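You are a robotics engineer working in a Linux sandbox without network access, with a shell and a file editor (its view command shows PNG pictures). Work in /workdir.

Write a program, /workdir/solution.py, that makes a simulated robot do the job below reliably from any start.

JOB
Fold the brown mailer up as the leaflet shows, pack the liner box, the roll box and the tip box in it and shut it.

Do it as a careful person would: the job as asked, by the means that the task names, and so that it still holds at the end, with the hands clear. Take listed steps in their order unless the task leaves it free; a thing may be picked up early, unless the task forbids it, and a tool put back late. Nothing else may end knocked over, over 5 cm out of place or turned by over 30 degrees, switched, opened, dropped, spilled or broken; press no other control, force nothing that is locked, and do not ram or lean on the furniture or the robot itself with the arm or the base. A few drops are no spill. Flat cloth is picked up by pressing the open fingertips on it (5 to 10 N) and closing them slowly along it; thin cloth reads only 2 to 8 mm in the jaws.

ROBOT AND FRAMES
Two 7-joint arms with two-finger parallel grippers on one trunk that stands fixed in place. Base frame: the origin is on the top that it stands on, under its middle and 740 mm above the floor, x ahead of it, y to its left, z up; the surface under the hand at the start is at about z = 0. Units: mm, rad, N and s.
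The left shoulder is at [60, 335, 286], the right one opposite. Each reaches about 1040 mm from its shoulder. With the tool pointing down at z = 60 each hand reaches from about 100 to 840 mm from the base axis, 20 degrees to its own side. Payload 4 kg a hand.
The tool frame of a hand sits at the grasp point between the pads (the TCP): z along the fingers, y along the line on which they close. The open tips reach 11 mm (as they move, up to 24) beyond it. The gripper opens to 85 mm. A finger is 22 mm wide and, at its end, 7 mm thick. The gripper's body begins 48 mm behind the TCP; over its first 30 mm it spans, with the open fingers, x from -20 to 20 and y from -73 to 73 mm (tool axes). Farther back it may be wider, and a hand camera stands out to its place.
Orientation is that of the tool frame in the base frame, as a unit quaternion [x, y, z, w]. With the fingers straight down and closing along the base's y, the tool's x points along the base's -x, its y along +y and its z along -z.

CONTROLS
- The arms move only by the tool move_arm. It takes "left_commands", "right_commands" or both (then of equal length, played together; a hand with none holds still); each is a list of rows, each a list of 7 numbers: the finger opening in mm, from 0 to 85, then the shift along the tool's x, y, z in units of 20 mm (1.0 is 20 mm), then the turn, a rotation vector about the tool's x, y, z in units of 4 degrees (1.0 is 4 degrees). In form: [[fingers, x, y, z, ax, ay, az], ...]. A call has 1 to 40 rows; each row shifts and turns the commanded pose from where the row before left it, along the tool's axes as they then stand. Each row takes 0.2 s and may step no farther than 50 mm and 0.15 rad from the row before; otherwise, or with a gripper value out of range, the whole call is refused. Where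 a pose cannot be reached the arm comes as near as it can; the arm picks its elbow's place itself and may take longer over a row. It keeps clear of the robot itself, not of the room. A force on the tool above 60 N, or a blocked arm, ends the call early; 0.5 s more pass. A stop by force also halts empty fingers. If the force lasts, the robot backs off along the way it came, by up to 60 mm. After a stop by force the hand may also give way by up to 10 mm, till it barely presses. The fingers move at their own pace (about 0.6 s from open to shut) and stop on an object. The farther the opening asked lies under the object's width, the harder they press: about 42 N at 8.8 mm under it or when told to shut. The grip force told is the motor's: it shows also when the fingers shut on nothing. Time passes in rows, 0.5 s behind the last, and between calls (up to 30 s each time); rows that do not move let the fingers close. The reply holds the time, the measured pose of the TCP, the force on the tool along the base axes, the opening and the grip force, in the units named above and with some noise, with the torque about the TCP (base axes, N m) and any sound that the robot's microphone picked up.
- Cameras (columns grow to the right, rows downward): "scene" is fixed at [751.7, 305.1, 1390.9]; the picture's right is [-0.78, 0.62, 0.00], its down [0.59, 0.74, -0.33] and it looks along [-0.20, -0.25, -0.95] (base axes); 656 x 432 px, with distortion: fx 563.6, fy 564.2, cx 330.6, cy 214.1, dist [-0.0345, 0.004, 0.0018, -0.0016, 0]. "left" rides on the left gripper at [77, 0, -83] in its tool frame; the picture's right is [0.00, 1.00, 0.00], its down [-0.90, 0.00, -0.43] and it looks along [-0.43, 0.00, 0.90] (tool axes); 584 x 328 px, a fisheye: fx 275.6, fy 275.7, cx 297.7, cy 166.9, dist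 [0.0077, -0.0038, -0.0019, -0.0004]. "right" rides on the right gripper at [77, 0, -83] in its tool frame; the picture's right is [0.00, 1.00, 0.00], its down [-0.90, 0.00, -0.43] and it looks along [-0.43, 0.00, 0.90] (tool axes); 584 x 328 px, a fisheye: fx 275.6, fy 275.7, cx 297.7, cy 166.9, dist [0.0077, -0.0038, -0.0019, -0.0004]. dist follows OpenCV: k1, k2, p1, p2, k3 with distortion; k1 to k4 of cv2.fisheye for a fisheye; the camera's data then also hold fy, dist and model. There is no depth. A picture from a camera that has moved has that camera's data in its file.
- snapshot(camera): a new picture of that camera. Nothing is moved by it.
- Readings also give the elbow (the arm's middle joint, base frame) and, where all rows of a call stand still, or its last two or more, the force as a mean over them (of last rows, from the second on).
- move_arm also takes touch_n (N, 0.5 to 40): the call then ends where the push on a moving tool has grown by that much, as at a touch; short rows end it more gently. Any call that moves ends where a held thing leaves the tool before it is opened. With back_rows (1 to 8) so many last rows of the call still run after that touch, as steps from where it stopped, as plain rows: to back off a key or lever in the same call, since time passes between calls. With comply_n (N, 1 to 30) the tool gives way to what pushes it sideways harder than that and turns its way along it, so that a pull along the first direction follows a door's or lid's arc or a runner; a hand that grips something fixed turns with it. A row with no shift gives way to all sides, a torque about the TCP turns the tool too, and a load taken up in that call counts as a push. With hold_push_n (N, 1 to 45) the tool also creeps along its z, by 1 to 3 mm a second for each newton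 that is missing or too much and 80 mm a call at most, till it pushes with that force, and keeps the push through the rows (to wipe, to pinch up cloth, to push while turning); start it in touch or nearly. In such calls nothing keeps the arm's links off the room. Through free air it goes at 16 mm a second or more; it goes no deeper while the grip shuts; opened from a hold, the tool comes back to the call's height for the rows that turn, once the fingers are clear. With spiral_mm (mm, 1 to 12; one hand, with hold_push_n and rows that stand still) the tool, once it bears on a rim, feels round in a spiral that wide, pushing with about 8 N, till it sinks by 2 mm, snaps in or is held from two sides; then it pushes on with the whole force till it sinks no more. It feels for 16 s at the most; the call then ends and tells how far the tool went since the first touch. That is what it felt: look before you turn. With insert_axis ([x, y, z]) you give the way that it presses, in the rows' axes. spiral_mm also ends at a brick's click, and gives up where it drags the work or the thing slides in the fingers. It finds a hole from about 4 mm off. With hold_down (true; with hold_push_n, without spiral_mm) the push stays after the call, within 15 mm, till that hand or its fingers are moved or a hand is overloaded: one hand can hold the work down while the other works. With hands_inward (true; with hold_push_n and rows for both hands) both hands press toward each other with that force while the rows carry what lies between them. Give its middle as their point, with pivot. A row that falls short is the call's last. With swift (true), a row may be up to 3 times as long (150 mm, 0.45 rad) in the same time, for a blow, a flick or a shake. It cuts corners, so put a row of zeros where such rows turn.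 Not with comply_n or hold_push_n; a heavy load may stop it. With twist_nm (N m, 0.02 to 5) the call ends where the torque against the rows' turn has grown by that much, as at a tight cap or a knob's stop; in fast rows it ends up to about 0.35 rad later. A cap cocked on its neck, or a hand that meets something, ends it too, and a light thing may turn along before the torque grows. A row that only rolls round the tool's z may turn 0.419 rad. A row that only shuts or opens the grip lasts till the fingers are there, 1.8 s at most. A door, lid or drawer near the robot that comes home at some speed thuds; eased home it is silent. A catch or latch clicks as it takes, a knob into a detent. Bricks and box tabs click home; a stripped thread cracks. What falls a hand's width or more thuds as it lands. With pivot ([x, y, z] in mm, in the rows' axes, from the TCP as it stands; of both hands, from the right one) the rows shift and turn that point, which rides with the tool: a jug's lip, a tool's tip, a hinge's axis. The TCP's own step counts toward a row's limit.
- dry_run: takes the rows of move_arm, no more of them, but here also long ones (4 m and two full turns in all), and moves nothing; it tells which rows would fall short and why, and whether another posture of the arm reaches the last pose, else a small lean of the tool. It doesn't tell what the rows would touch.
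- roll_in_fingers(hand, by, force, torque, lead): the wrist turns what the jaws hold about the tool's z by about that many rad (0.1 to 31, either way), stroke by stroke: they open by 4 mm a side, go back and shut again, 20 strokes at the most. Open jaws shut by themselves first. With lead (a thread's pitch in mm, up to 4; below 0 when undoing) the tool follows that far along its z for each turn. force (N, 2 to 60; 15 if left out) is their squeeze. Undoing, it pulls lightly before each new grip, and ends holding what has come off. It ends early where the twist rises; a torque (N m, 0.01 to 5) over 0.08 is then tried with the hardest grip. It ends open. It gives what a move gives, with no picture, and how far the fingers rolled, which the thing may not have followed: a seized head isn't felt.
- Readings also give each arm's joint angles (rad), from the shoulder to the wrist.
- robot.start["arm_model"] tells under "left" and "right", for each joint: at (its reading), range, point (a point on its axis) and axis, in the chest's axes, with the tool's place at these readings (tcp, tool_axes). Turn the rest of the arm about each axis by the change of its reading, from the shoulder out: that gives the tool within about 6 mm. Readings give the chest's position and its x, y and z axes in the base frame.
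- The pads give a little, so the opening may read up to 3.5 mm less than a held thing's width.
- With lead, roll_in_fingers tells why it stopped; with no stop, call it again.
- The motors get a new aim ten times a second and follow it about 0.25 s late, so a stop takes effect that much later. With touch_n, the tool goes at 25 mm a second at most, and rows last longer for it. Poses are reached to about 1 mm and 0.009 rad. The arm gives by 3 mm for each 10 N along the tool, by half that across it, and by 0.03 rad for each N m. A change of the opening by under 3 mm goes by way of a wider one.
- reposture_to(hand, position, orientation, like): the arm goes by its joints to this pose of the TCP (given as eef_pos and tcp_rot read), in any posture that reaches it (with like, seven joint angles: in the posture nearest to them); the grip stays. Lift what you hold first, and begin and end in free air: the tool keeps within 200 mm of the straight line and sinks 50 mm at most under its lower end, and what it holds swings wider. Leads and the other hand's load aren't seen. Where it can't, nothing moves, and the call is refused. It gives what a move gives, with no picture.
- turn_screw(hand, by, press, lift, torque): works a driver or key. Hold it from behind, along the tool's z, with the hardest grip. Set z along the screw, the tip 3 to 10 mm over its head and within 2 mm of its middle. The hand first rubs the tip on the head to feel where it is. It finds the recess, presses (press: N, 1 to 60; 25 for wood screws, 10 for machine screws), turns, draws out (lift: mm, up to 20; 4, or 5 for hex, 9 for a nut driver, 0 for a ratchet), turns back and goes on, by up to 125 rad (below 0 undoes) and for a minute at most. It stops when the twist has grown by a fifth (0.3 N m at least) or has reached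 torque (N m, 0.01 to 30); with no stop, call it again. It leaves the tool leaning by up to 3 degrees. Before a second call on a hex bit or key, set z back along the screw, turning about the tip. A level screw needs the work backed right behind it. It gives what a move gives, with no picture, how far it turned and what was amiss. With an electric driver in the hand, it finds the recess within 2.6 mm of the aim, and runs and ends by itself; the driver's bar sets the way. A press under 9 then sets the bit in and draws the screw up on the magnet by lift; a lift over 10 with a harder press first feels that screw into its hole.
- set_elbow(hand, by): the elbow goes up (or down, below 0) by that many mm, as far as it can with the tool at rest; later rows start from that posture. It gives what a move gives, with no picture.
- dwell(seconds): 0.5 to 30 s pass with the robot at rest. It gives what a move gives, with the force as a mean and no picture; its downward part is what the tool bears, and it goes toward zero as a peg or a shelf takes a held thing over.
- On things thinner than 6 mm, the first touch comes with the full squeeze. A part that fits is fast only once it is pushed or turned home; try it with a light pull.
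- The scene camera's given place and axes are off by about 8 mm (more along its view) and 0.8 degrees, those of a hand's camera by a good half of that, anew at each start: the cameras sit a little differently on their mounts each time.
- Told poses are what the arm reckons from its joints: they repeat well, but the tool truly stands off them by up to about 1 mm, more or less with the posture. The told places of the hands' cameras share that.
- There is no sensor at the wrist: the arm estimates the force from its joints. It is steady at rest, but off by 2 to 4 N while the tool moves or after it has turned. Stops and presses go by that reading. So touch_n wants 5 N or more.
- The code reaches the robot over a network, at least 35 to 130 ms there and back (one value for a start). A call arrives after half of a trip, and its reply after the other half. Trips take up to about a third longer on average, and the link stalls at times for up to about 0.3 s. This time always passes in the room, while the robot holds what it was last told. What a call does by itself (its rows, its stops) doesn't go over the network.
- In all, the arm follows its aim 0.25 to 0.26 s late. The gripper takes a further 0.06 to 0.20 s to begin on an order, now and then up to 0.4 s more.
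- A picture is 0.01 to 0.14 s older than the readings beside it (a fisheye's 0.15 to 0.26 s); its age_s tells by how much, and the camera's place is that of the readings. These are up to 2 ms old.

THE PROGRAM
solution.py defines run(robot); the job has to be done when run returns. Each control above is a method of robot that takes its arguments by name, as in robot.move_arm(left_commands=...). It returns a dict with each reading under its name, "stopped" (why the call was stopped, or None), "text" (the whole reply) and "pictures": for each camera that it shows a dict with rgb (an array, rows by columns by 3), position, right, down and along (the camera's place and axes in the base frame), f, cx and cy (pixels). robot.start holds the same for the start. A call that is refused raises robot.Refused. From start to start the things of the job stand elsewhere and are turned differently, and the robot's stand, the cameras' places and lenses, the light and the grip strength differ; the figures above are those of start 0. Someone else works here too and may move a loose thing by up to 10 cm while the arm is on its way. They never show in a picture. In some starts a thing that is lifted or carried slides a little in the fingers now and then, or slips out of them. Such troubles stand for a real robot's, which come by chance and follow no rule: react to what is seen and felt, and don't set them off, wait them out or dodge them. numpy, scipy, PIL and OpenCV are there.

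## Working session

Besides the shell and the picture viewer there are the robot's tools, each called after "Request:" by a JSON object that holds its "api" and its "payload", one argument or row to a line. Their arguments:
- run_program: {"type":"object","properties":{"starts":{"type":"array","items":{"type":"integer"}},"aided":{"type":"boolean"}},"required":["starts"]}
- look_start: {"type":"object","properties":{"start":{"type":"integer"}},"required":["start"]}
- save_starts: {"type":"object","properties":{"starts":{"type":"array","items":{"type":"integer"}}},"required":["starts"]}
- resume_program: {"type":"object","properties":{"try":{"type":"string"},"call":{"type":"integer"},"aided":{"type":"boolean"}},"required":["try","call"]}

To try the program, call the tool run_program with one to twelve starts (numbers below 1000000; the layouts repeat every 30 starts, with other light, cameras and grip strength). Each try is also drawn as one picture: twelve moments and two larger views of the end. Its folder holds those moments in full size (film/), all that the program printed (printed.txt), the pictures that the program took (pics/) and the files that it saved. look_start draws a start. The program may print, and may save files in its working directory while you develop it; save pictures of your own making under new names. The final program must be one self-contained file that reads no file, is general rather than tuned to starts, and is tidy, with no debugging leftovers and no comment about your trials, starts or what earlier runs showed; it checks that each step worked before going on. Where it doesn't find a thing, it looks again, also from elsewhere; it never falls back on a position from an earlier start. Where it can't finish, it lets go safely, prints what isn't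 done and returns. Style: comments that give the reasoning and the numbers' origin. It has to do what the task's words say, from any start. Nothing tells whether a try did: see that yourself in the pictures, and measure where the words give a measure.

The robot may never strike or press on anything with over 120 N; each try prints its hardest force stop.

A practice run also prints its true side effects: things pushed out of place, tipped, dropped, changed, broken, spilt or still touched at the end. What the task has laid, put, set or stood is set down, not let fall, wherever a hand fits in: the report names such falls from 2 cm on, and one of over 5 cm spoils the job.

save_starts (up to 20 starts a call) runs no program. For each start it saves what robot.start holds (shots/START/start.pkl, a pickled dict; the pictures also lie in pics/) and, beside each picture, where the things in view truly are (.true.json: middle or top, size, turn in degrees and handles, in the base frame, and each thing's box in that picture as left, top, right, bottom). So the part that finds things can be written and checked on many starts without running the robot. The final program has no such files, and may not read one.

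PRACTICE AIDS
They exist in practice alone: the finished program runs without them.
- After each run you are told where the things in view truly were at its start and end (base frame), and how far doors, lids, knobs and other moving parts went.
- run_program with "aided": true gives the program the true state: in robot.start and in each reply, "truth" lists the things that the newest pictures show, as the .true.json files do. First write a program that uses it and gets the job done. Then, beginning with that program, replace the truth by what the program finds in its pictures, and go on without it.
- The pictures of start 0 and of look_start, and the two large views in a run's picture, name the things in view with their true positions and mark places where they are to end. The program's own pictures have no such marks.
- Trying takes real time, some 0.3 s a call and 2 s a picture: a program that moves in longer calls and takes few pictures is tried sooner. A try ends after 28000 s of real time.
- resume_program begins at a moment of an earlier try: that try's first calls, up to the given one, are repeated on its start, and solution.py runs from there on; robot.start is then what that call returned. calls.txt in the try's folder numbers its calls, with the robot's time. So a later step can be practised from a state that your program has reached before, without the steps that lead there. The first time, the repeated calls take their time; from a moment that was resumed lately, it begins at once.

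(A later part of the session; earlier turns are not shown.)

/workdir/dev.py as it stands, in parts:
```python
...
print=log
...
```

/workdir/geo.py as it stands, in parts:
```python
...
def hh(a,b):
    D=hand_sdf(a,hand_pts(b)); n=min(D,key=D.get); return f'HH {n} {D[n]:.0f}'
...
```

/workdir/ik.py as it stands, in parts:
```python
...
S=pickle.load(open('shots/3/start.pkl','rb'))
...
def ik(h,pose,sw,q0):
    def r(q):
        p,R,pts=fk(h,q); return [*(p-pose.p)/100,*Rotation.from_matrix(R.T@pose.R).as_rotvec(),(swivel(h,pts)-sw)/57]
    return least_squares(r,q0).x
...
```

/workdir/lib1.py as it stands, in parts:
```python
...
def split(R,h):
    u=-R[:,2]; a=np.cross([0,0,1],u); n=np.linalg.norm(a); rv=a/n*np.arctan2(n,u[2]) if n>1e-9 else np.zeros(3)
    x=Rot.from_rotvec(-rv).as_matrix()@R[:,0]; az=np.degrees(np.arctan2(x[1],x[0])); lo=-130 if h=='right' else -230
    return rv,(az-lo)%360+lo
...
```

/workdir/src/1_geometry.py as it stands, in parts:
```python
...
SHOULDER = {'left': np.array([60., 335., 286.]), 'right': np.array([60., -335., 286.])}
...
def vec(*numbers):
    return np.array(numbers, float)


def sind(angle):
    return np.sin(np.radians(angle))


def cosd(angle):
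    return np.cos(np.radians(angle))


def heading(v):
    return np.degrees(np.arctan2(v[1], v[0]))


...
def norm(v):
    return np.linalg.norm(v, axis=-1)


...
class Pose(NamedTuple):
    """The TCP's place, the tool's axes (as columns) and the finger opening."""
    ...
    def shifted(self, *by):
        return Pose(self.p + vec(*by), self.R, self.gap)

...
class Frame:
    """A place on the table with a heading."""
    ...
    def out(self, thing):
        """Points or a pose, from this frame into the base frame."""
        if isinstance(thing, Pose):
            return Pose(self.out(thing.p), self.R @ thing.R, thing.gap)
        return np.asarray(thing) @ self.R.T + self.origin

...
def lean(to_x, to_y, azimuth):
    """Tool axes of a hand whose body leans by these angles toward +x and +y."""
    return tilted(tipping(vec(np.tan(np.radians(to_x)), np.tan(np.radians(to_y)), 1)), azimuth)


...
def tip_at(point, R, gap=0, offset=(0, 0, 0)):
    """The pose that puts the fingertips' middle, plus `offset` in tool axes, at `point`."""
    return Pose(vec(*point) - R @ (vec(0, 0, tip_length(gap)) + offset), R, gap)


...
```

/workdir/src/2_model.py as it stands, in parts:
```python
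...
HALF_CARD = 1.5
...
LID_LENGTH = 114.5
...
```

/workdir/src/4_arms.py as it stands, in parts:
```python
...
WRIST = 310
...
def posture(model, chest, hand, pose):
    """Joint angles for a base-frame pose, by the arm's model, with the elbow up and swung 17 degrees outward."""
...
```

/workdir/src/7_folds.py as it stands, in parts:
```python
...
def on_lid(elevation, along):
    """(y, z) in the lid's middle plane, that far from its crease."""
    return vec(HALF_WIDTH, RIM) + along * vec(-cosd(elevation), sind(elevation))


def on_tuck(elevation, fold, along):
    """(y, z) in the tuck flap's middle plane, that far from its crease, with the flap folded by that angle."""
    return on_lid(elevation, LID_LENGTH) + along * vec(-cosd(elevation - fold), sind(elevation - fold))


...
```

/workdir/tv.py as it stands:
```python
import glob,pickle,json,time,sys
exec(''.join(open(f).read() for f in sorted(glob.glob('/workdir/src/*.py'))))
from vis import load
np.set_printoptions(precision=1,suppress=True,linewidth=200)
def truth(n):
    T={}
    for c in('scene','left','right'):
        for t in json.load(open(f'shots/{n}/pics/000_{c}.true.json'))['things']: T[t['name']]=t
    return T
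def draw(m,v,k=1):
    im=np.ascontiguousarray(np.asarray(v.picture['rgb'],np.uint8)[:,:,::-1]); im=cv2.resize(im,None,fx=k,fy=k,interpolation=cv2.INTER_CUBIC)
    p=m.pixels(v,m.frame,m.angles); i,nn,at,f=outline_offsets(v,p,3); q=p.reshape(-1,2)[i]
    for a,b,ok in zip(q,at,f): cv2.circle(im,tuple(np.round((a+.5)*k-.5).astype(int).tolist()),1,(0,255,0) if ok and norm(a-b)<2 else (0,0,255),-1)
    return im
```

```bash
cd /workdir && for s in 3 19 26; do echo "## $s"; cat runs/047_start$s/log.txt | sed -E 's/ +/ /g; s/\[ /[/g; s/ \]/]/g' | awk '/^=== 4/{p=1} p' | grep -E "fold_side|hold_wall|Side|leave" | sed -n '6,10p;16,24p' | cut -c1-250; done; cat runs/047_start6/log.txt | sed -E 's/ +/ /g; s/\[ /[/g; s/ \]/]/g' | awk '/^=== 7/{p=1} p' | cut -c1-250
```

```text
## 3
#191 L[-89 -6 37] F[-2 -3 4] g25 R[36 -3 5] F[6 -4 40] fold_side | M[-1 1 y-0] LIW 138 LWT 16 
#192 L[-91 6 32] F[-1 3 0] g20 R[36 -3 5] F[4 -3 40] fold_side | M[-2 2 y-0] LIW 131 LWT 32 TEXT stopped in row 4 (left hand): the held thing left the tool; the commanded pose is now the measured one
#193 L[-97 16 21] F[-3 -6 7] g10 R[35 -3 5] F[4 -3 40] !l sw-19 fold_side | M[-2 2 y-0] LIW 122 LWT 58 
#194 L[-97 17 9] F[-5 -11 44] g9 R[35 -3 5] F[4 -3 40] !l sw-24 fold_side | M[-2 2 y-0] LIW 90 LWT 90 TEXT heard: click, click
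#196 L[-97 18 8] F[-5 -8 43] g10 R[267 -7 28] F[0 0 1] fold_side | M[-2 2 y-0 t1] LIW 86 LWT 94 
#202 L[-96 19 8] F[-4 -3 45] g10 R[88 5 33] F[-3 2 1] g20 fold_side | M[-1 4 y-0 t1] RIW 130 RWT 35 TEXT stopped in row 4 (right hand): the held thing left the tool; the commanded pose is now the measured one
#203 L[-96 20 8] F[-3 -5 42] g10 R[90 8 30] F[-3 -1 2] g20 fold_side | M[-1 5 y-0 t1] RIW 127 RWT 42 TEXT stopped in row 2 (left hand): the held thing left the tool; the commanded pose is now the measured one
#204 L[-96 21 8] F[-4 -3 45] g9 R[94 16 22] F[-3 0 1] g9 fold_side | M[-0 6 y-0 t1] RIW 121 RWT 58 TEXT stopped in row 7 (left hand): the held thing left the tool; the commanded pose is now the measured one
#205 L[-96 21 8] F[-4 -5 44] g9 R[94 17 20] F[-3 -1 1] g9 fold_side | M[-0 6 y-0] TEXT stopped in row 1 (left hand): the held thing left the tool; the commanded pose is now the measured one
#206 L[-96 21 8] F[-4 -4 44] g9 R[94 17 19] F[-4 1 2] g9 fold_side | M[-0 6 y-0] RIW 119 RWT 60 TEXT stopped in row 1 (left hand): the held thing left the tool; the commanded pose is now the measured one
#207 L[-96 21 8] F[-3 -5 42] g9 R[94 17 19] F[-3 0 2] g9 fold_side | M[-0 6 y-0] TEXT stopped in row 1 (left hand): the held thing left the tool; the commanded pose is now the measured one
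Side walls: the move was stopped again and again
#218 L[-95 -32 85] F[-1 0 0] g28 hold_wall | M[-1 -0 y-0] 
#219 L[-95 -22 47] F[-1 0 -1] g10 !l sw16 q4=2.44 hold_wall | M[0 -0 y-0] 
## 19
#191 L[-89 -5 34] F[-3 0 -1] g24 R[36 -3 5] F[8 -6 40] fold_side | M[-1 1 y0] LIW 133 LWT 25 
#192 L[-91 7 30] F[0 3 0] g20 R[35 -3 6] F[5 -3 40] fold_side | M[-2 1 y0] LIW 131 LWT 33 TEXT stopped in row 4 (left hand): the held thing left the tool; the commanded pose is now the measured one
#193 L[-97 14 27] F[-2 -7 23] g9 R[34 -2 5] F[5 -2 39] fold_side | M[-2 2 y-1] LIW 121 LWT 59 
#194 L[-97 17 10] F[-3 -8 38] g10 R[34 -2 5] F[5 -4 41] !l sw-16 fold_side | M[-2 2 y-1] LIW 100 LWT 81 TEXT heard: click, click
#196 L[-96 17 8] F[-3 -2 49] g10 R[267 -7 29] F[1 -2 0] fold_side | M[-1 3 y-1 t1] LIW 88 LWT 93 
#202 L[-95 19 8] F[-1 -1 48] g10 R[88 -6 33] F[-2 -2 1] g23 fold_side | M[0 4 y-1 t1] 
#203 L[-97 29 8] F[3 -19 42] g10 R[92 17 25] F[-4 -6 25] g9 !r sw-17 fold_side | M[-3 16 y0] RIW 120 RWT 59 
#204 L[-98 29 9] F[3 -5 45] g10 R[92 18 21] F[-2 -8 28] g9 !r sw-18 fold_side | M[-3 16 y0] TEXT right hand out of reach, approached as far as the arm can: row 2 (row 2: the arm would meet the robot's body; short by 0.0 mm and 0.0 rad)
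#205 L[-98 29 8] F[1 2 43] g10 R[92 19 18] F[-3 -6 29] g9 !r sw-18 fold_side | M[-3 16 y0] RIW 118 RWT 62 
#206 L[-97 28 8] F[-4 11 48] g10 R[93 18 14] F[2 -4 4] g9 !r sw-17 fold_side | M[-3 15 y0] TEXT stopped in row 4 (left hand): the arm was blocked (arm near the other arm); the commanded pose is now the measured one
Side walls: stopped in row 4 (left hand): the arm was blocked (arm near the other arm); the commanded pose is now the measured one
## 26
#190 L[-90 -5 35] F[-3 1 1] g24 R[36 -2 5] F[10 -5 39] fold_side | M[-2 -0 y0] LIW 136 LWT 21 
#191 L[-94 4 31] F[2 3 0] g20 R[36 -1 5] F[8 -3 36] fold_side | M[-2 2 y-1] LIW 129 LWT 38 TEXT stopped in row 4 (left hand): the held thing left the tool; the commanded pose is now the measured one
#192 L[-98 16 22] F[-2 -4 14] g10 R[36 -1 5] F[8 -3 39] !l sw-16 fold_side | M[-3 2 y-2] LIW 121 LWT 58 
#193 L[-98 18 9] F[-3 -8 37] g10 R[36 -1 5] F[8 -4 40] !l sw-20 fold_side | M[-3 2 y-2] LIW 91 LWT 89 TEXT heard: click, click
#195 L[-97 19 8] F[-3 -7 44] g10 R[267 -6 29] F[2 -1 1] !r sw24 q4=2.43 fold_side | M[-2 4 y-1 t1] LIW 86 LWT 95 
#201 L[-96 21 8] F[0 -3 40] g10 R[88 -1 34] F[0 -2 1] g34 fold_side | M[-1 6 y-1 t1] RIW 130 RWT 25 TEXT stopped in row 3 (right hand): the held thing left the tool; the commanded pose is now the measured one
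#202 L[-96 22 9] F[2 0 41] g9 R[95 17 21] F[0 -7 12] g9 fold_side | M[-1 8 y0] RIW 121 RWT 59 
#203 L[-95 22 9] F[4 1 2] g10 R[96 18 9] F[-3 -4 14] g10 fold_side | M[0 8 y0] RIW 91 RWT 89 TEXT heard: click, click stopped in row 5 (right hand): the force on the tool passed its limit at 69 N (the readings are from after the stop); the commanded 
Side walls: stopped in row 5 (right hand): the force on the tool passed its limit at 69 N (the readings are from after the stop); the commanded pose is now the measured one
#214 L[-94 -32 85] F[0 2 1] g28 hold_wall | M[-1 -0 y-0] 
#215 L[-94 -22 48] F[-1 1 0] g10 !l sw15 q4=2.42 hold_wall | M[1 -0 y-0] 
#216 L[-94 -21 46] F[-2 0 20] g10 !l sw15 q4=2.43 hold_wall | M[2 -0 y-0] 
#217 L[-93 -21 46] F[-2 1 19] g10 R[267 -6 28] F[-2 -2 0] fold_side | M[2 -0 y-0] 
#218 L[-94 -21 45] F[-3 0 19] g10 R[113 -6 102] F[2 0 0] fold_side | M[2 -0 y-0] 
=== 7 fold the tuck flap after call 459 wall 2534
#460 L[-95 -32 85] F[-1 2 0] g28 !l sw13 q4=2.43 hold_wall | M[-1 2 y0] 
#461 L[-95 -22 48] F[-1 2 0] g10 !l sw15 q4=2.46 hold_wall | M[0 2 y0] 
#462 L[-94 -21 42] F[-3 0 16] g10 !l sw16 q4=2.47 hold_wall | M[0 2 y0] 
#464 R[32 107 281] F[2 0 -2] grip_tuck | M[0 2 y0] 
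#465 R[32 88 199] F[2 -2 -1] g3 grip_tuck | M[0 2 y0] lid -9 
#466 R[32 129 169] F[0 5 7] g3 !r sw-42 q7=-3.05 fold_tuck | M[0 2 y0] TF 91 lid -36 BW 85 TEXT right hand out of reach, approached as far as the arm can: row 13 (row 13: the arm would meet the robot's body; short by 4.0 mm and 0.087 rad)
Tuck flap: a pose was out of reach
#467 R[32 128 171] F[-1 1 1] g23 !r sw-42 q7=-3.04 recover | M[0 2 y0] TF 72 lid -27 
#468 R[32 72 210] F[-2 1 -2] g23 !r sw-46 recover | M[0 2 y0] TF 47 lid -6 
#469 L[-94 -22 22] F[0 2 0] g30 !l sw17 q4=2.48 recover | M[0 2 y0] 
#470 L[-94 -49 87] F[0 2 -2] g30 !l sw13 q4=2.46 recover | M[0 2 y0] 
#471 L[285 113 290] F[1 0 1] g30 R[389 -21 291] F[-1 0 -1] g23 !r sw-25 look_from | M[0 2 y0] TF 42 
#472 L[325 141 290] F[1 0 0] R[324 -140 290] F[1 2 -1] look_from | M[0 2 y0] 
FIT 0.97 at [337. 12.8] -92.9 true-est M[-1 1 y-0] lid -15/-6 TF 45/42 RLW 96/93 LLW 96/94
=== 8 shut the lid after call 476 wall 2678
#478 L[-103 -35 83] F[-1 -2 -2] !l sw25 q4=2.41 shut_lid | M[-1 1 y-0] 
#479 L[-101 -34 71] F[-2 -8 27] !l sw24 q4=2.43 shut_lid | M[-1 1 y-0] 
#481 R[25 58 258] F[1 -1 -1] shut_lid | M[-0 1 y-0] 
#482 R[25 57 178] F[-2 1 0] shut_lid | M[-0 1 y-0] 
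#483 R[25 -35 158] F[1 -1 1] g58 shut_lid | M[-0 1 y-0] lid 42 
#484 R[25 -19 108] F[-2 -3 3] g54 !r sw-4 q7=-3.06 shut_lid | M[-0 1 y-0] TF 112 lid 51 
#485 R[25 -24 96] F[-2 0 2] g54 !r sw-17 q7=-3.08 shut_lid | M[-0 1 y-0] lid 58 
#486 R[25 -48 90] F[-1 1 1] g71 shut_lid | M[-0 1 y-0] TF 97 lid 81 
#487 R[25 -49 80] F[1 0 2] g70 shut_lid | M[-0 1 y-0] lid 90 TF 90 
#488 dwell | M[-0 2 y-0] 
#489 R[26 -49 119] F[2 0 -2] g70 shut_lid | M[-0 2 y-0] 
#490 L[-103 -35 80] F[0 -2 -4] !l sw24 q4=2.41 shut_lid | M[-0 2 y-0] 
#491 L[307 126 290] F[-4 1 -4] R[289 -11 298] F[0 0 0] g70 look_from | M[-0 2 y-0] 
#492 L[325 140 290] F[-3 -1 -5] R[326 -141 290] F[-2 -1 -1] look_from | M[-0 2 y-0] 
FIT 0.99 at [336.9 12.] -93.1 true-est M[-1 2 y0] lid 92/90 TF 90/90 RLW 96/93 LLW 96/94
END call 496 wall 2869 {'FW': 90, 'LFE': 90, 'RFE': 90, 'RLW': 93, 'lid': 90, 'BW': 85, 'RBE': 89, 'LBE': 90, 'RIW': 87, 'RWT': 93, 'LIW': 87, 'LWT': 94, 'TF': 90, 'LOW': 89, 'ROW': 90, 'LLW': 94}
```

```bash
cd /workdir && cat ik.py geo.py t3.py | head -150; grep -E "fold_tuck|shut_lid|FIT" runs/046_start10/log.txt | sed -E 's/ +/ /g; s/\[ /[/g; s/ \]/]/g' | tail -22 | cut -c1-200
```

```text
exec(open('tv.py').read())
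S=pickle.load(open('shots/3/start.pkl','rb'))
def fk(h,q):
    m=S['arm_model'][h]; R=np.eye(3); t=np.zeros(3); pts=[]
    for a,p,ax,x in zip(m['at'],m['point'],m['axis'],q):
        p=vec(*p); pts.append(R@p+t+(0,0,285.6)); Q=Rotation.from_rotvec(vec(*ax)/norm(vec(*ax))*(x-a)).as_matrix(); t=R@(p-Q@p)+t; R=R@Q
    return R@vec(*m['tcp'])+t+(0,0,285.6),R@np.array(m['tool_axes']).T,pts
def swivel(h,pts):
    w=pts[5]-SHOULDER[h]; w/=norm(w); e=pts[3]-SHOULDER[h]; e-=w*(e@w); up=vec(0,0,1)-w*w[2]; up/=norm(up)
    return np.degrees(np.arctan2(e@np.cross(w,up)*(1 if h=='right' else -1),e@up))
def ik(h,pose,sw,q0):
    def r(q):
        p,R,pts=fk(h,q); return [*(p-pose.p)/100,*Rotation.from_matrix(R.T@pose.R).as_rotvec(),(swivel(h,pts)-sw)/57]
    return least_squares(r,q0).x
if __name__=='__main__':
    np.set_printoptions(precision=2)
    for sw in(0,10,20,30):
        for s,h in HAND.items():
            q=ik(h,tip_at((325,-s*140,290),upright(180)),sw,[-.3,.25,-1,1.7,.2,1.3,2.2]); print(sw,h,q,fk(h,q)[2][3])
    for n in(27,0,4): 
        T=pickle.load(open(f'shots/{n}/start.pkl','rb')); print(n,[swivel(h,fk(h,T[h+'_joint angles'])[2]) for h in HANDS])
import numpy as np, cv2
src=open('/workdir/lib0.py').read().split('class Rig')[0]; exec(src)
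def at(P,R,g=0,off=(0,0,0)): return (np.asarray(P,float)-R@(V(0,0,tipz(g))+off),R,g)
def hand_boxes(g):
    t=tipz(g); B=[]   # name,x0,x1,y0,y1,z0,z1 tool frame
    for s in(1,-1):
        def add(n,x,y0,y1,z0,z1): B.append((n,-x,x,*sorted((s*y0,s*y1)),z0,z1))
        add('pad',11,g/2,g/2+7,t-37,t); add('back',11,g/2+7,g/2+12,t-44,t-5)
        w0=g/2+30; w1=np.interp(g,[0,40,85],[62,67,73])
        for k in range(6):
            z1=t-46+(-68-t+46)*k/6; z0=t-46+(-68-t+46)*(k+1)/6; w=w0+(w1-w0)*(k+1)/6
            add('link',14,g/2*(1-k/6),w,z0,z1); add('link',19.5,g/2*(1-k/6),w-14,z0,z1)
        add('link',14,0,w1,-85,-68)
    B+=[('palm',-20,20,-40,40,-80,-48),('cam',0,98,-22,22,-115,-80),('block',-53,0,-25,25,-122,-80),('vis',0,90,-45,45,-181,-136)]
    return B
def hand_sdf(pose,P):
    p,R,g=pose; q=(P-p)@R; D={}
    for n,x0,x1,y0,y1,z0,z1 in hand_boxes(g):
        d=np.maximum(V(x0,y0,z0)-q,q-V(x1,y1,z1)); d=np.linalg.norm(np.maximum(d,0),axis=1)+np.minimum(d.max(1),0); D[n]=min(D.get(n,1e9),d.min())
    for n,r,z0,z1 in(('body',38,-136,-80),('wrist',46,-350,-136)):
        d=np.stack([np.hypot(q[:,0],q[:,1])-r,np.maximum(z0-q[:,2],q[:,2]-z1)],1); D[n]=(np.linalg.norm(np.maximum(d,0),axis=1)+np.minimum(d.max(1),0)).min()
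    return D
def hand_pts(pose):
    p,R,g=pose; P=[]
    for n,x0,x1,y0,y1,z0,z1 in hand_boxes(g):
        P.append(np.stack(np.meshgrid(*[np.linspace(a,b,2+int((b-a)/12)) for a,b in((x0,x1),(y0,y1),(z0,z1))]),-1).reshape(-1,3))
    t=np.linspace(0,6.28,24)
    for z in np.arange(-80,-351,-10): r=38 if z>-136 else 46; P.append(np.stack([r*np.cos(t),r*np.sin(t),z+0*t],1))
    return np.vstack(P)@R.T+p
def fill(poly,st=4):
    poly=np.array(poly,float); lo,hi=poly.min(0),poly.max(0)
    G=np.stack(np.meshgrid(np.arange(lo[0],hi[0],st),np.arange(lo[1],hi[1],st)),-1).reshape(-1,2)
    G=[q for q in G if cv2.pointPolygonTest(poly.astype(np.float32),tuple(map(float,q)),False)>=0]
    for a,b in zip(poly,np.roll(poly,-1,0)): G+=list(np.linspace(a,b,2+int(np.linalg.norm(b-a)/2)))
    G=np.array(G); return np.column_stack([G,np.full(len(G),1.5)])
def rect(x0,x1,y0,y1): return[(x0,y0),(x1,y0),(x1,y1),(x0,y1)]
PAN={'B':(None,None,None,rect(-98,98,-59,59)),'FW':('B',(0,-59),(-1,0),rect(-96.5,96.5,-130,-59)),'BW':('B',(0,59),(1,0),rect(-96.5,96.5,59,130)),
 'lid':('BW',(0,130.1),(1,0),rect(-87,87,130,244.6)),'TF':('lid',(0,244.6),(1,0),[(-83,244.6),(83,244.6),(83,295),(70,309),(-70,309),(-83,295)])}
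for s,n in((1,'R'),(-1,'L')):
    m=lambda P,t=1:[(s*x,t*y) for x,y in P]; ear=[(95,62),(150,62),(150,112),(125,126),(95,129)]
    PAN[n+'FE']=('FW',(95*s,0),(0,-s),m(ear,-1)); PAN[n+'BE']=('BW',(95*s,0),(0,-s),m(ear))
    PAN[n+'LW']=('lid',(87*s,0),(0,-s),m([(87,133),(100,135),(125,150),(150,182),(150,217),(87,238)]))
    PAN[n+'OW']=('B',(98.3*s,0),(0,-s),m(rect(98.3,169.3,-60,60))); PAN[n+'WT']=(n+'OW',(169.3*s,0),(0,-s),m(rect(169.3,176,-57,57)))
    PAN[n+'IW']=(n+'WT',(176*s,0),(0,-s),m([(176,-57),(246.5,-53),(246.5,53),(176,57)]))
PTS={k:fill(v[3]) for k,v in PAN.items()}
def move(k,P,A):
    while PAN[k][0]:
        par,o,ax,_=PAN[k]; o=V(*o,1.5); P=(P-o)@rot([*ax,0],A.get(k,A.get(k[1:],0))).T+o; k=par
    return P
def clear(pose,A,lim=8,skip=()):
    o=[]
    for k in PAN:
        if k in skip or k=='B': continue
        D=hand_sdf(pose,move(k,PTS[k],A))
        o+=[f'{k}:{n} {d-1.5:.0f}' for n,d in D.items() if d-1.5<lim and(n!='back' or d<D['pad']-1)]
    P=hand_pts(pose); s=-(P-pose[0])@pose[1][:,2]; z=P[s>20,2].min()
    if z<lim+3:o.append(f'table {z:.0f}')
    return ', '.join(o)
def hh(a,b):
    D=hand_sdf(a,hand_pts(b)); n=min(D,key=D.get); return f'HH {n} {D[n]:.0f}'
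def lean(ax,ay,az):
    """hand whose body leans ax deg toward +X and ay toward +Y, camera azimuth az"""
    u=unit([np.tan(np.radians(ax)),np.tan(np.radians(ay)),1]); a=np.cross([0,0,1],u)
    return (rot(a,np.degrees(np.arccos(u[2]))) if np.linalg.norm(a)>1e-9 else np.eye(3))@down(az)
def wrist(pose,h,c=(335,0)):
    p,R,g=pose; w=p-309.5*R[:,2]; b=V(c[0]+w[1],c[1]-w[0],w[2]); return f'W{np.round(b).astype(int)} d{np.linalg.norm(b-V(60,335 if h=="left" else -335,286)):.0f}'
exec(open('tv.py').read())
class B: pass
for n in range(30):
    T=truth(n); F=lambda k:Frame(*T[k]['centre'][:2],T[k]['yaw']); b=B(); b.mailer=Mailer(); m=b.mailer; m.frame=F('brown mailer'); b.boxes={k:F(k) for k in BOXES}; t0=time.time()
    b.footholds=[s+45*vec(cosd(a),sind(a),0) for s in SHOULDER.values() for a in range(0,360,45)]+[vec(-40,0,0),*flat_outlines(m.frame)[0],*(f.origin for f in b.boxes.values())]
    def way(d):
        room=swept_room(slide_path(m.frame,d)); return [k for k,f in b.boxes.items() if np.any(Plan.cover([box_corners(k,f)[:4]])&room)]
    d=min((1,-1),key=lambda d:70*len(way(d))+d*(WORKPLACE.yaw-m.frame.yaw)%360); o=f'{n} dir{d}'
    path=slide_path(m.frame,d)
    for k in way(d):
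        
        try: h,p=parking_place(b,k,cv2.dilate(swept_room(path),disc(2)))
        except GiveUp: h,p='-',None
        pass; o+=f' {k[0]}:{h[0]}'+(f'({p.origin[0]:.0f},{p.origin[1]:.0f},{p.yaw})' if p else ' NONE')
        if p: b.boxes[k]=p
    o+=' |'
    for i in range(5):
        S=cage_strokes(slide_path(m.frame,d),b.boxes)
        if not S: o+=' STUCK'; break
        fr,g=S[0]; m.frame=fr[-1]; o+=f" {g['right'][0][:2]}{'f'*(g['left'][1]+g['right'][1])}->{m.frame.yaw:.0f} l{max(cage_pose(h,f,*g[h])[1] for h in HANDS for f in fr)}"
        if norm(m.frame.origin-WORKPLACE.origin)<1: break
    o+=' | '+' '.join(f"{k[0]}:{choose_grip(b.boxes[k],HANDS)[0][0][0]}{reaching(choose_grip(b.boxes[k],HANDS)[0][0],b.boxes[k].origin,0)[1]}" for k in BOXES)
    print(o,f'{time.time()-t0:.1f}s')
FIT 0.95 at [349.8 -7.1] -89.7 true-est M[1 0 y-0] lid -6/-4 RLW 95/95 LLW 94/94
#310 L[-94 -33 85] F[0 -4 1] g28 fold_tuck | M[1 0 y-0] 
#311 L[-95 -22 48] F[0 -3 0] g10 fold_tuck | M[-0 0 y-0] 
#312 L[-94 -21 47] F[-3 -4 20] g10 fold_tuck | M[-0 0 y-0] 
#316 R[32 129 167] F[-4 4 4] g3 !r sw-43 fold_tuck | M[1 1 y-0] TF 97 lid -36 BW 85 
#318 R[32 77 196] F[-3 4 0] g3 !r sw-47 fold_tuck | M[1 0 y-0] TF 56 lid -6 
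#319 R[31 25 248] F[-3 2 -4] g40 !r sw-56 fold_tuck | M[1 0 y-0] 
#320 L[-95 -23 39] F[-2 -2 0] g28 fold_tuck | M[1 0 y-0] 
#321 L[-94 -42 100] F[-1 -4 0] g28 fold_tuck | M[1 0 y-0] 
FIT 0.97 at [350.2 -7.3] -90.1 true-est M[1 -0 y0] lid -15/-6 TF 58/56 RLW 97/95 LLW 96/94
#329 L[-102 -35 82] F[1 -5 0] shut_lid | M[1 -0 y0] 
#330 L[-102 -35 70] F[-1 -7 23] shut_lid | M[1 -0 y0] 
#332 R[25 58 257] F[3 0 1] shut_lid | M[1 1 y0] 
#333 R[25 58 178] F[1 2 -1] shut_lid | M[1 1 y0] 
#334 R[25 -35 158] F[1 0 2] g58 shut_lid | M[1 1 y0] lid 42 
#335 R[25 -20 108] F[0 -1 1] g54 !r sw-1 q7=-3.06 shut_lid | M[1 1 y0] TF 112 lid 52 
#336 R[25 -24 96] F[-3 1 2] g54 !r sw-15 q7=-3.08 shut_lid | M[2 1 y0] lid 58 
#337 R[25 -48 90] F[1 4 2] g71 shut_lid | M[2 1 y0] TF 97 lid 81 
#338 R[25 -49 80] F[0 0 3] g71 shut_lid | M[2 1 y0] lid 90 TF 90 
#340 R[25 -50 119] F[0 1 -2] g70 shut_lid | M[2 1 y0] 
#341 L[-103 -35 80] F[0 -4 1] shut_lid | M[2 1 y0] 
FIT 0.98 at [350.1 -8.2] -90.1 true-est M[1 1 y0] lid 93/90 TF 90/90 RLW 97/95 LLW 96/94
```

```bash
cd /workdir && cat tv.py && cat > t4.py <<'E'
exec(open('ik.py').read().split("if __name__")[0])
np.set_printoptions(precision=2,suppress=True,linewidth=200)
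def outside(e): return HALF_CARD*vec(sind(e),cosd(e))
def pushing(e,short,slope,gap,az,X=25):
    pad=on_lid(e,LID_LENGTH-short)+outside(e); return tip_at((X,*(pad-gap/2*vec(cosd(slope),sind(slope)))),lean(0,-slope,az),gap)
def bending(e,f,short,along,az):
    span=on_lid(e,LID_LENGTH-short)+outside(e)-on_tuck(e,f,along)-outside(e-f); return pushing(e,short,heading(span),float(norm(span)),az)
def tg(e,f,az):
    R=lean(0,e-f-90,az); y,z=on_tuck(e,f,16); return Pose(vec(32,y-.5,z)-24*R[:,2],R,0)
for yaw in(-93,):
  F=Frame(335,0,yaw)
  for az in(0,180):
    for name,p in [('t103',tg(103,0,az)),('t122',tg(122,52,az)),('t135',tg(135,100,az)),('t104',tg(104,58,az)),('t104b',tg(104,58,az).shifted(0,-50,50)),('p112',pushing(112,12,-15,85,az)),('b42',bending(42,85,32,48,az)),('b38',bending(38,113,46,46,az)),('b28',bending(28,112,46,43,az)),('b24',bending(24,106,46,34,az)),('p2',pushing(2,40,-10,70,az))]:
        P=F.out(p); o=f'{yaw} {az} {name} w{P.p-WRIST*P.R[:,2]} d{norm(P.p-WRIST*P.R[:,2]-SHOULDER["right"]):.0f}'
        for sw in(0,20,40):
            q=np.array(posture(S['arm_model']['right'],vec(0,0,285.6),'right',P)); q=ik('right',P,sw,q); o+=f' | sw{sw} q1 {q[0]:.2f} q4 {q[3]:.2f} q5 {q[4]:.2f} q6 {q[5]:.2f} q7 {q[6]:.2f}'
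        print(o)
E
python t4.py
```

```text
import glob,pickle,json,time,sys
exec(''.join(open(f).read() for f in sorted(glob.glob('/workdir/src/*.py'))))
from vis import load
np.set_printoptions(precision=1,suppress=True,linewidth=200)
def truth(n):
    T={}
    for c in('scene','left','right'):
        for t in json.load(open(f'shots/{n}/pics/000_{c}.true.json'))['things']: T[t['name']]=t
    return T
def draw(m,v,k=1):
    im=np.ascontiguousarray(np.asarray(v.picture['rgb'],np.uint8)[:,:,::-1]); im=cv2.resize(im,None,fx=k,fy=k,interpolation=cv2.INTER_CUBIC)
    p=m.pixels(v,m.frame,m.angles); i,nn,at,f=outline_offsets(v,p,3); q=p.reshape(-1,2)[i]
    for a,b,ok in zip(q,at,f): cv2.circle(im,tuple(np.round((a+.5)*k-.5).astype(int).tolist()),1,(0,255,0) if ok and norm(a-b)<2 else (0,0,255),-1)
    return im
-93 0 t103 w[496.09 -40.49 525.09] d578 | sw0 q1 0.60 q4 1.36 q5 -0.15 q6 1.39 q7 -2.16 | sw20 q1 0.29 q4 1.35 q5 0.14 q6 1.39 q7 -2.41 | sw40 q1 0.09 q4 1.34 q5 0.43 q6 1.46 q7 -2.65
-93 0 t122 w[332.79 -31.93 498.49] d460 | sw0 q1 0.85 q4 1.83 q5 0.37 q6 0.76 q7 -2.69 | sw20 q1 0.31 q4 1.81 q5 0.77 q6 0.93 q7 -3.04 | sw40 q1 0.07 q4 1.80 q5 1.05 q6 1.17 q7 -3.26
-93 0 t135 w[186.29 -24.25 354.22] d342 | sw0 q1 1.20 q4 2.23 q5 1.63 q6 0.87 q7 -4.25 | sw20 q1 0.75 q4 2.21 q5 1.68 q6 1.21 q7 -4.22 | sw40 q1 0.49 q4 2.20 q5 1.74 q6 1.55 q7 -4.18
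-93 0 t104 w[176.61 -23.74 435.37] d364 | sw0 q1 1.24 q4 2.16 q5 1.17 q6 0.78 q7 -3.75 | sw20 q1 0.61 q4 2.14 q5 1.34 q6 1.10 q7 -3.88 | sw40 q1 0.37 q4 2.13 q5 1.46 q6 1.44 q7 -3.95
-93 0 t104b w[126.68 -21.13 485.37] d378 | sw0 q1 1.41 q4 2.11 q5 0.98 q6 0.95 q7 -3.62 | sw20 q1 0.58 q4 2.09 q5 1.17 q6 1.24 q7 -3.80 | sw40 q1 0.39 q4 2.08 q5 1.29 q6 1.56 q7 -3.92
-93 0 p112 w[474.26 -32.33 487.84] d551 | sw0 q1 0.64 q4 1.48 q5 -0.18 q6 1.29 q7 -2.17 | sw20 q1 0.31 q4 1.46 q5 0.13 q6 1.28 q7 -2.44 | sw40 q1 0.10 q4 1.45 q5 0.43 q6 1.35 q7 -2.71
-93 0 b42 w[242.09 -20.16 445.22] d397 | sw0 q1 1.07 q4 2.05 q5 0.24 q6 0.66 q7 -2.84 | sw20 q1 0.49 q4 2.03 q5 0.69 q6 0.81 q7 -3.29 | sw40 q1 0.25 q4 2.02 q5 0.98 q6 1.05 q7 -3.57
-93 0 b38 w[210.01 -18.48 419.82] d375 | sw0 q1 1.15 q4 2.12 q5 0.55 q6 0.56 q7 -3.19 | sw20 q1 0.60 q4 2.10 q5 0.95 q6 0.80 q7 -3.59 | sw40 q1 0.35 q4 2.10 q5 1.18 q6 1.09 q7 -3.79
-93 0 b28 w[168.74 -16.32 392.9 ] d353 | sw0 q1 1.26 q4 2.19 q5 0.86 q6 0.55 q7 -3.61 | sw20 q1 0.75 q4 2.17 q5 1.16 q6 0.84 q7 -3.89 | sw40 q1 0.49 q4 2.17 q5 1.32 q6 1.16 q7 -4.03
-93 0 b24 w[203.12 -18.12 406.87] d368 | sw0 q1 1.17 q4 2.14 q5 0.58 q6 0.53 q7 -3.25 | sw20 q1 0.64 q4 2.13 q5 0.99 q6 0.77 q7 -3.65 | sw40 q1 0.38 q4 2.12 q5 1.21 q6 1.07 q7 -3.85
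-93 0 p2 w[340.35 -25.31 403.33] d434 | sw0 q1 0.84 q4 1.92 q5 -0.21 q6 0.81 q7 -2.29 | sw20 q1 0.43 q4 1.91 q5 0.25 q6 0.81 q7 -2.73 | sw40 q1 0.18 q4 1.90 q5 0.64 q6 0.95 q7 -3.11
-93 180 t103 w[496.09 -40.49 525.09] d578 | sw0 q1 0.60 q4 1.36 q5 -0.15 q6 1.39 q7 0.98 | sw20 q1 0.29 q4 1.35 q5 0.14 q6 1.39 q7 0.73 | sw40 q1 0.09 q4 1.34 q5 0.43 q6 1.46 q7 0.49
-93 180 t122 w[332.79 -31.93 498.49] d460 | sw0 q1 0.85 q4 1.83 q5 0.37 q6 0.76 q7 0.45 | sw20 q1 0.31 q4 1.81 q5 0.77 q6 0.93 q7 0.10 | sw40 q1 0.07 q4 1.80 q5 1.05 q6 1.17 q7 -0.12
-93 180 t135 w[186.29 -24.25 354.22] d342 | sw0 q1 1.20 q4 2.23 q5 1.63 q6 0.87 q7 -1.11 | sw20 q1 0.75 q4 2.21 q5 1.68 q6 1.21 q7 -1.08 | sw40 q1 0.49 q4 2.20 q5 1.74 q6 1.55 q7 -1.04
-93 180 t104 w[176.61 -23.74 435.37] d364 | sw0 q1 1.24 q4 2.16 q5 1.17 q6 0.78 q7 -0.61 | sw20 q1 0.61 q4 2.14 q5 1.34 q6 1.10 q7 -0.74 | sw40 q1 0.37 q4 2.13 q5 1.46 q6 1.44 q7 -0.81
-93 180 t104b w[126.68 -21.13 485.37] d378 | sw0 q1 1.41 q4 2.11 q5 0.98 q6 0.95 q7 -0.47 | sw20 q1 0.58 q4 2.09 q5 1.17 q6 1.24 q7 -0.66 | sw40 q1 0.39 q4 2.08 q5 1.29 q6 1.56 q7 -0.78
-93 180 p112 w[474.26 -32.33 487.84] d551 | sw0 q1 0.64 q4 1.48 q5 -0.18 q6 1.29 q7 0.97 | sw20 q1 0.31 q4 1.46 q5 0.13 q6 1.28 q7 0.70 | sw40 q1 0.10 q4 1.45 q5 0.43 q6 1.35 q7 0.43
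-93 180 b42 w[242.09 -20.16 445.22] d397 | sw0 q1 1.06 q4 2.05 q5 0.24 q6 0.66 q7 0.30 | sw20 q1 0.49 q4 2.03 q5 0.69 q6 0.81 q7 -0.14 | sw40 q1 0.25 q4 2.02 q5 0.98 q6 1.05 q7 -0.42
-93 180 b38 w[210.01 -18.48 419.82] d375 | sw0 q1 1.15 q4 2.12 q5 0.55 q6 0.56 q7 -0.05 | sw20 q1 0.60 q4 2.10 q5 0.95 q6 0.80 q7 -0.45 | sw40 q1 0.35 q4 2.10 q5 1.18 q6 1.09 q7 -0.65
-93 180 b28 w[168.74 -16.32 392.9 ] d353 | sw0 q1 1.26 q4 2.19 q5 0.86 q6 0.55 q7 -0.46 | sw20 q1 0.75 q4 2.18 q5 1.16 q6 0.84 q7 -0.75 | sw40 q1 0.49 q4 2.17 q5 1.32 q6 1.16 q7 -0.89
-93 180 b24 w[203.12 -18.12 406.87] d368 | sw0 q1 1.16 q4 2.14 q5 0.58 q6 0.53 q7 -0.11 | sw20 q1 0.64 q4 2.13 q5 0.99 q6 0.77 q7 -0.51 | sw40 q1 0.38 q4 2.12 q5 1.21 q6 1.07 q7 -0.71
-93 180 p2 w[340.35 -25.31 403.33] d434 | sw0 q1 0.84 q4 1.92 q5 -0.21 q6 0.81 q7 0.85 | sw20 q1 0.43 q4 1.91 q5 0.25 q6 0.81 q7 0.41 | sw40 q1 0.18 q4 1.90 q5 0.64 q6 0.95 q7 0.03
```

```bash
cd /workdir && cat > t5.py <<'E'
exec(open('tv.py').read())
import geo as G
def outside(e): return HALF_CARD*vec(sind(e),cosd(e))
def pushing(e,short,slope,gap,az,X=25):
    pad=on_lid(e,LID_LENGTH-short)+outside(e); return tip_at((X,*(pad-gap/2*vec(cosd(slope),sind(slope)))),lean(0,-slope,az),gap)
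def bending(e,f,short,along,az,X):
    span=on_lid(e,LID_LENGTH-short)+outside(e)-on_tuck(e,f,along)-outside(e-f); return pushing(e,short,heading(span),float(norm(span)),az,X)
def tg(e,f,az,X,gap=0,back=0):
    R=lean(0,e-f-90,az); y,z=on_tuck(e,f,16+back); return Pose(vec(X,y-.5,z)-24*R[:,2],R,gap)
L=tip_at((-94.7,-22,45),lean(0,-22,-90),10); Lr=tip_at((-102,-35,71),lean(-22,-3,180))
Lup=L.shifted(*(-80*L.R[:,2]))
for az,X in((0,32),(180,32),(180,50)):
    print(az,X,[G.hh(L,p) for p in(tg(103,0,az,X),tg(122,52,az,X),tg(135,100,az,X),tg(118,70,az,X),tg(104,58,az,X),tg(104,58,az,X,40,70))],G.hh(Lup,tg(104,58,az,X,40,70)))
for az,X in((0,25),(180,25),(180,35),(180,45)):
    print(az,X,[G.hh(Lr,p) for p in(pushing(70,20,-15,85,az,X),pushing(46,15,-25,58,az,X),bending(42,85,32,48,az,X),bending(38,113,46,46,az,X),bending(28,112,46,43,az,X),pushing(21,46,5,60,az,X),pushing(-1,40,-10,70,az,X))])
E
python t5.py
```

```text
0 32 ['HH block 135', 'HH block 111', 'HH wrist 35', 'HH wrist 48', 'HH wrist 40', 'HH wrist 39'] HH wrist 35
180 32 ['HH block 135', 'HH wrist 98', 'HH wrist 3', 'HH wrist 20', 'HH wrist -0', 'HH wrist -9'] HH wrist -9
180 50 ['HH block 148', 'HH wrist 103', 'HH wrist 17', 'HH wrist 31', 'HH wrist 15', 'HH wrist 9'] HH wrist 9
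0 25 ['HH block 89', 'HH block 84', 'HH block 70', 'HH block 65', 'HH block 64', 'HH block 64', 'HH block 64']
180 25 ['HH block 53', 'HH block 44', 'HH block 29', 'HH block 21', 'HH block 19', 'HH block 19', 'HH block 19']
180 35 ['HH block 60', 'HH block 53', 'HH block 38', 'HH block 31', 'HH block 29', 'HH block 29', 'HH block 29']
180 45 ['HH block 67', 'HH block 61', 'HH block 47', 'HH block 40', 'HH block 39', 'HH block 39', 'HH block 39']
```

```bash
cd /workdir && for s in 3 26; do echo "## $s"; cat runs/047_start$s/log.txt | sed -E 's/ +/ /g; s/\[ /[/g; s/ \]/]/g; s/; the commanded pose is now the measured one//' | awk '/^Side walls/{p=1} p' | grep -vE "look_from" | sed -n '1,34p' | cut -c1-200; done
```

```text
## 3
Side walls: the move was stopped again and again
#208 R[94 16 19] F[-2 0 0] g29 recover | M[-0 6 y-0 t1] RWT 52 
#209 R[94 -8 85] F[0 0 0] g29 recover | M[-0 5 y-0 t1] RWT 33 RIW 75 ROW 79 
#210 L[-94 20 9] F[-3 -3 44] g30 !l sw-25 recover | M[-0 5 y-0] ROW 65 RBE 86 
#211 L[-95 -7 60] F[-3 -2 0] g30 recover | M[-1 -4 y-0] RIW 79 ROW 58 
FIT 0.91 at [335.3 8.] -90.7 true-est M[-1 -0 y-0] lid -2/4 RFE 87/89 RBE 88/86 ROW 50/58 RWT 36/33 RIW 77/74
#218 L[-95 -32 85] F[-1 0 0] g28 hold_wall | M[-1 -0 y-0] 
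#219 L[-95 -22 47] F[-1 0 -1] g10 !l sw16 q4=2.44 hold_wall | M[0 -0 y-0] 
#220 L[-94 -21 43] F[-1 -2 17] g10 !l sw16 q4=2.44 hold_wall | M[1 1 y-0] 
#221 L[-95 -21 36] F[-1 -4 19] g10 R[266 -7 29] F[0 0 2] !r sw20 q4=2.42 fold_side | M[1 1 y-0] ROW 51 
#222 L[-94 -20 28] F[-3 -2 15] g10 R[113 -7 102] F[0 1 1] fold_side | M[1 1 y-0] 
#223 L[-94 -20 28] F[-2 -2 15] g10 R[141 -7 82] F[2 0 3] g70 !r sw40 q4=2.41 fold_side | M[1 1 y-0] 
#224 L[-94 -20 28] F[-2 -1 15] g10 R[106 -6 80] F[2 -1 2] g80 !r sw44 q4=2.43 fold_side | M[1 1 y-0] ROW 56 
#225 L[-94 -20 28] F[-3 -3 14] g10 R[89 -6 85] F[2 1 2] g70 fold_side | M[1 1 y-0 t1] ROW 74 
#226 L[-94 -20 28] F[-2 -1 15] g10 R[90 -6 33] F[0 2 3] g22 fold_side | M[1 1 y-0] RIW 117 RWT 45 ROW 90 RBE 90 
#227 L[-94 -20 28] F[-2 0 14] g10 R[96 18 20] F[-2 -4 6] g10 !r sw-13 fold_side | M[1 1 y-0] RIW 121 RWT 58 
#228 L[-94 -20 27] F[-2 -2 16] g10 R[96 18 9] F[-1 -4 2] g10 !r sw-13 fold_side | M[1 1 y-0] RIW 88 RWT 92 TEXT heard: click, click stopped in row 8 (right hand): the held thing left the tool
#229 L[-94 -20 27] F[-2 -1 15] g10 R[96 19 10] F[-1 -1 -2] g10 !r sw-14 fold_side | M[1 2 y1] 
Side walls: found nothing to press on
#230 L[-95 -22 22] F[-1 1 -1] g30 !l sw18 q4=2.45 recover | M[-1 2 y1] 
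#231 L[-95 -49 88] F[-1 1 -2] g30 !l sw15 q4=2.42 recover | M[-1 2 y2] 
#232 R[92 20 10] F[-1 -1 32] g30 !r sw-15 recover | M[-1 2 y2] 
#233 R[95 -5 63] F[-2 0 -2] g30 recover | M[-2 -1 y1] 
FIT 0.91 at [333.9 9.3] -89.6 true-est M[-1 0 y-0] lid -2/4 RFE 85/89 RBE 86/90 ROW 89/90 RWT 36/92 RIW 69/88
#240 L[-95 -32 85] F[0 -1 0] g28 hold_wall | M[-1 0 y-0] 
#241 L[-95 -22 48] F[-1 -1 -1] g10 !l sw17 q4=2.43 hold_wall | M[1 0 y-0] LWT 92 LIW 88 
#242 L[-94 -21 43] F[-3 -2 17] g10 !l sw17 q4=2.44 hold_wall | M[1 1 y-0] 
#243 L[-94 -20 32] F[-3 -2 18] g10 R[267 -6 29] F[0 1 1] fold_side | M[1 1 y-0] 
#244 L[-94 -20 28] F[-2 -1 15] g10 R[113 -6 103] F[1 0 1] fold_side | M[1 1 y-0] 
#245 L[-94 -20 28] F[-2 -1 15] g10 R[142 -6 82] F[0 0 2] g71 fold_side | M[1 1 y-0] 
#246 L[-94 -20 28] F[-2 0 15] g10 R[106 -6 79] F[3 0 2] g80 !r sw45 q4=2.41 fold_side | M[1 1 y-0] 
#247 L[-94 -20 27] F[-3 0 15] g10 R[88 -6 85] F[1 0 1] g70 fold_side | M[1 1 y-0] 
#248 L[-94 -20 27] F[-2 -1 16] g10 R[89 -5 33] F[1 -1 2] g23 fold_side | M[1 1 y1] RWT 90 
#249 L[-94 -20 27] F[-2 1 16] g10 R[96 17 21] F[1 -4 7] g10 !r sw-13 fold_side | M[1 1 y1] RIW 92 
## 26
Side walls: stopped in row 5 (right hand): the force on the tool passed its limit at 69 N (the readings are from after the stop)
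#204 L[-95 22 11] F[1 1 2] g30 !l sw-18 recover | M[0 9 y0] 
#205 L[-95 -2 76] F[1 1 -2] g30 recover | M[1 10 y0] 
#206 R[96 19 11] F[1 -3 6] g30 recover | M[1 10 y0] 
#207 R[95 -5 76] F[1 -1 -1] g30 recover | M[1 10 y0] 
FIT 0.92 at [347.2 10.5] -91.9 true-est M[-1 -0 y-0] lid 1/4 RFE 86/90 RBE 86/90 ROW 89/89 RWT 35/89 RIW 69/91
#214 L[-94 -32 85] F[0 2 1] g28 hold_wall | M[-1 -0 y-0] 
#215 L[-94 -22 48] F[-1 1 0] g10 !l sw15 q4=2.42 hold_wall | M[1 -0 y-0] 
#216 L[-94 -21 46] F[-2 0 20] g10 !l sw15 q4=2.43 hold_wall | M[2 -0 y-0] 
#217 L[-93 -21 46] F[-2 1 19] g10 R[267 -6 28] F[-2 -2 0] fold_side | M[2 -0 y-0] 
#218 L[-94 -21 45] F[-3 0 19] g10 R[113 -6 102] F[2 0 0] fold_side | M[2 -0 y-0] 
#219 L[-94 -21 45] F[-2 0 19] g10 R[141 -6 82] F[-2 0 2] g70 fold_side | M[2 -0 y-0] 
#220 L[-94 -21 45] F[-2 0 20] g10 R[106 -6 79] F[5 0 1] g79 fold_side | M[1 1 y-0] 
#221 L[-94 -21 45] F[-2 0 19] g10 R[89 -5 85] F[1 -1 -1] g70 fold_side | M[1 1 y-0] 
#222 L[-94 -21 45] F[-3 0 19] g10 R[90 -6 33] F[1 -2 2] g23 fold_side | M[1 1 y-0] RWT 87 
#223 L[-93 -21 44] F[-3 -1 21] g10 R[96 15 27] F[5 -11 23] g10 !r sw-12 fold_side | M[1 1 y-0] RIW 94 
#224 L[-94 -21 43] F[-2 1 16] g10 R[96 19 9] F[7 -5 44] g10 !r sw-14 fold_side | M[0 1 y-0] RIW 89 RWT 91 
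#225 L[-94 -21 42] F[-2 -1 20] g10 R[96 19 9] F[7 -9 49] g10 !r sw-13 fold_side | M[0 1 y-0] RIW 86 RWT 94 
#226 L[-94 -21 41] F[-3 -1 20] g10 R[96 19 9] F[6 -7 39] g10 !r sw-14 fold_side | M[0 1 y1] 
Side walls: the side wall did not click
#227 L[-94 -22 35] F[1 2 0] g30 !l sw16 q4=2.43 recover | M[-1 1 y-0] LWT 92 
#228 L[-94 -49 100] F[1 1 -2] g30 recover | M[-3 2 y1] 
#229 R[91 20 9] F[2 -2 39] g30 !r sw-13 recover | M[-3 2 y1] 
#230 R[95 -5 60] F[1 0 -1] g30 recover | M[-1 -4 y-0] 
FIT 0.91 at [343.4 10.9] -91.6 true-est M[-1 -0 y-0] lid 0/4 RFE 86/90 RBE 86/90 ROW 89/89 RWT 35/94 RIW 69/86
#237 L[-95 -32 85] F[0 1 -1] g28 hold_wall | M[-1 -0 y-0] 
#238 L[-94 -21 48] F[0 1 -1] g10 !l sw15 q4=2.43 hold_wall | M[1 -0 y1] LIW 88 
#239 L[-94 -21 47] F[-1 -2 20] g10 !l sw15 q4=2.44 hold_wall | M[1 -0 y1] 
#240 L[-94 -21 47] F[-1 -1 20] g10 R[267 -6 28] F[0 0 1] fold_side | M[1 -0 y1] 
#241 L[-94 -21 47] F[-1 -1 20] g10 R[113 -6 102] F[3 -1 0] fold_side | M[1 -0 y1] 
#242 L[-94 -21 47] F[0 -1 20] g10 R[142 -6 82] F[-1 0 1] g70 fold_side | M[1 1 y1] 
#243 L[-94 -21 47] F[0 -1 19] g10 R[106 -6 79] F[2 0 0] g79 !r sw44 q4=2.42 fold_side | M[1 1 y1] 
#244 L[-94 -21 46] F[0 -1 19] g10 R[88 -6 85] F[3 0 2] g70 fold_side | M[1 1 y1] 
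#245 L[-94 -21 46] F[-1 -1 20] g10 R[89 -5 33] F[1 -1 2] g23 fold_side | M[1 1 y1] RWT 92 
```

```bash
cd /workdir && cat tab.py | head -40; ls shots/6/pics; ls runs/047_start6 runs/047_start6/film | head -40; cat mont.py
```

```text
import json,pickle,numpy as np
for n in range(30):
    T=json.load(open(f'shots/{n}/pics/000_scene.true.json'))
    T=T if isinstance(T,list) else T.get('things',T)
    D={t['name']:t for t in T}
    s=f'{n:2d} '
    for k in('brown mailer','liner box','roll box','tip box','leaflet'):
        t=D.get(k); s+=f"{k[:3]} {t['centre'][0]:4.0f},{t['centre'][1]:4.0f}/{t['yaw']:4.0f} | " if t else f'{k[:3]} ---------------| '
    print(s)
S=pickle.load(open('shots/0/start.pkl','rb'))
print(S.keys()); print(S['arm_model']['left'])
print(D['leaflet'])
000_left.json
000_left.png
000_left.true.json
000_right.json
000_right.png
000_right.true.json
000_scene.json
000_scene.png
000_scene.true.json
runs/047_start6:
calls.txt
film
film.png
fit019.pkl
fit026.pkl
fit052.pkl
fit072.pkl
fit107.pkl
fit141.pkl
fit163.pkl
fit175.pkl
fit187.pkl
fit208.pkl
fit230.pkl
fit258.pkl
fit274.pkl
fit302.pkl
fit318.pkl
fit356.pkl
fit377.pkl
fit399.pkl
fit417.pkl
fit423.pkl
fit441.pkl
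fit459.pkl
fit476.pkl
fit496.pkl
log.txt
pics
printed.txt
solution.py
state1.pkl
state2.pkl
state3.pkl
state4.pkl
state5.pkl
state6.pkl
state7.pkl
state8.pkl
import sys,glob,cv2,numpy as np
# mont.py run cam [first last] [crop x0 y0 x1 y1] 
run=sorted(glob.glob('runs/*'))[-1] if sys.argv[1]=='-' else glob.glob('runs/'+sys.argv[1]+'*')[0]
f=sorted(glob.glob(f'{run}/pics/*{sys.argv[2]}.png')); a=[int(x) for x in sys.argv[3:]]
f=f[a[0]:(a[1] or None)] if a else f
o=[]
for x in f:
    im=cv2.imread(x)
    if len(a)>2: im=im[a[3]:a[5],a[2]:a[4]]
    w=440 if len(f)>4 else 640
    im=cv2.resize(im,(w,int(w*im.shape[0]/im.shape[1])),interpolation=cv2.INTER_CUBIC)
    im=cv2.resize(im,(w,o[0].shape[0])) if o else im
    im=np.clip(im*1.3,0,255).astype(np.uint8)
    cv2.putText(im,x.split('/')[-1][:-4],(2,14),0,.5,(0,255,255),1); o.append(im)
k=3 if len(f)>4 else min(2,len(f))
while len(o)%k: o.append(o[0]*0)
cv2.imwrite('v/a.png',np.vstack([np.hstack(o[i:i+k]) for i in range(0,len(o),k)]))
```

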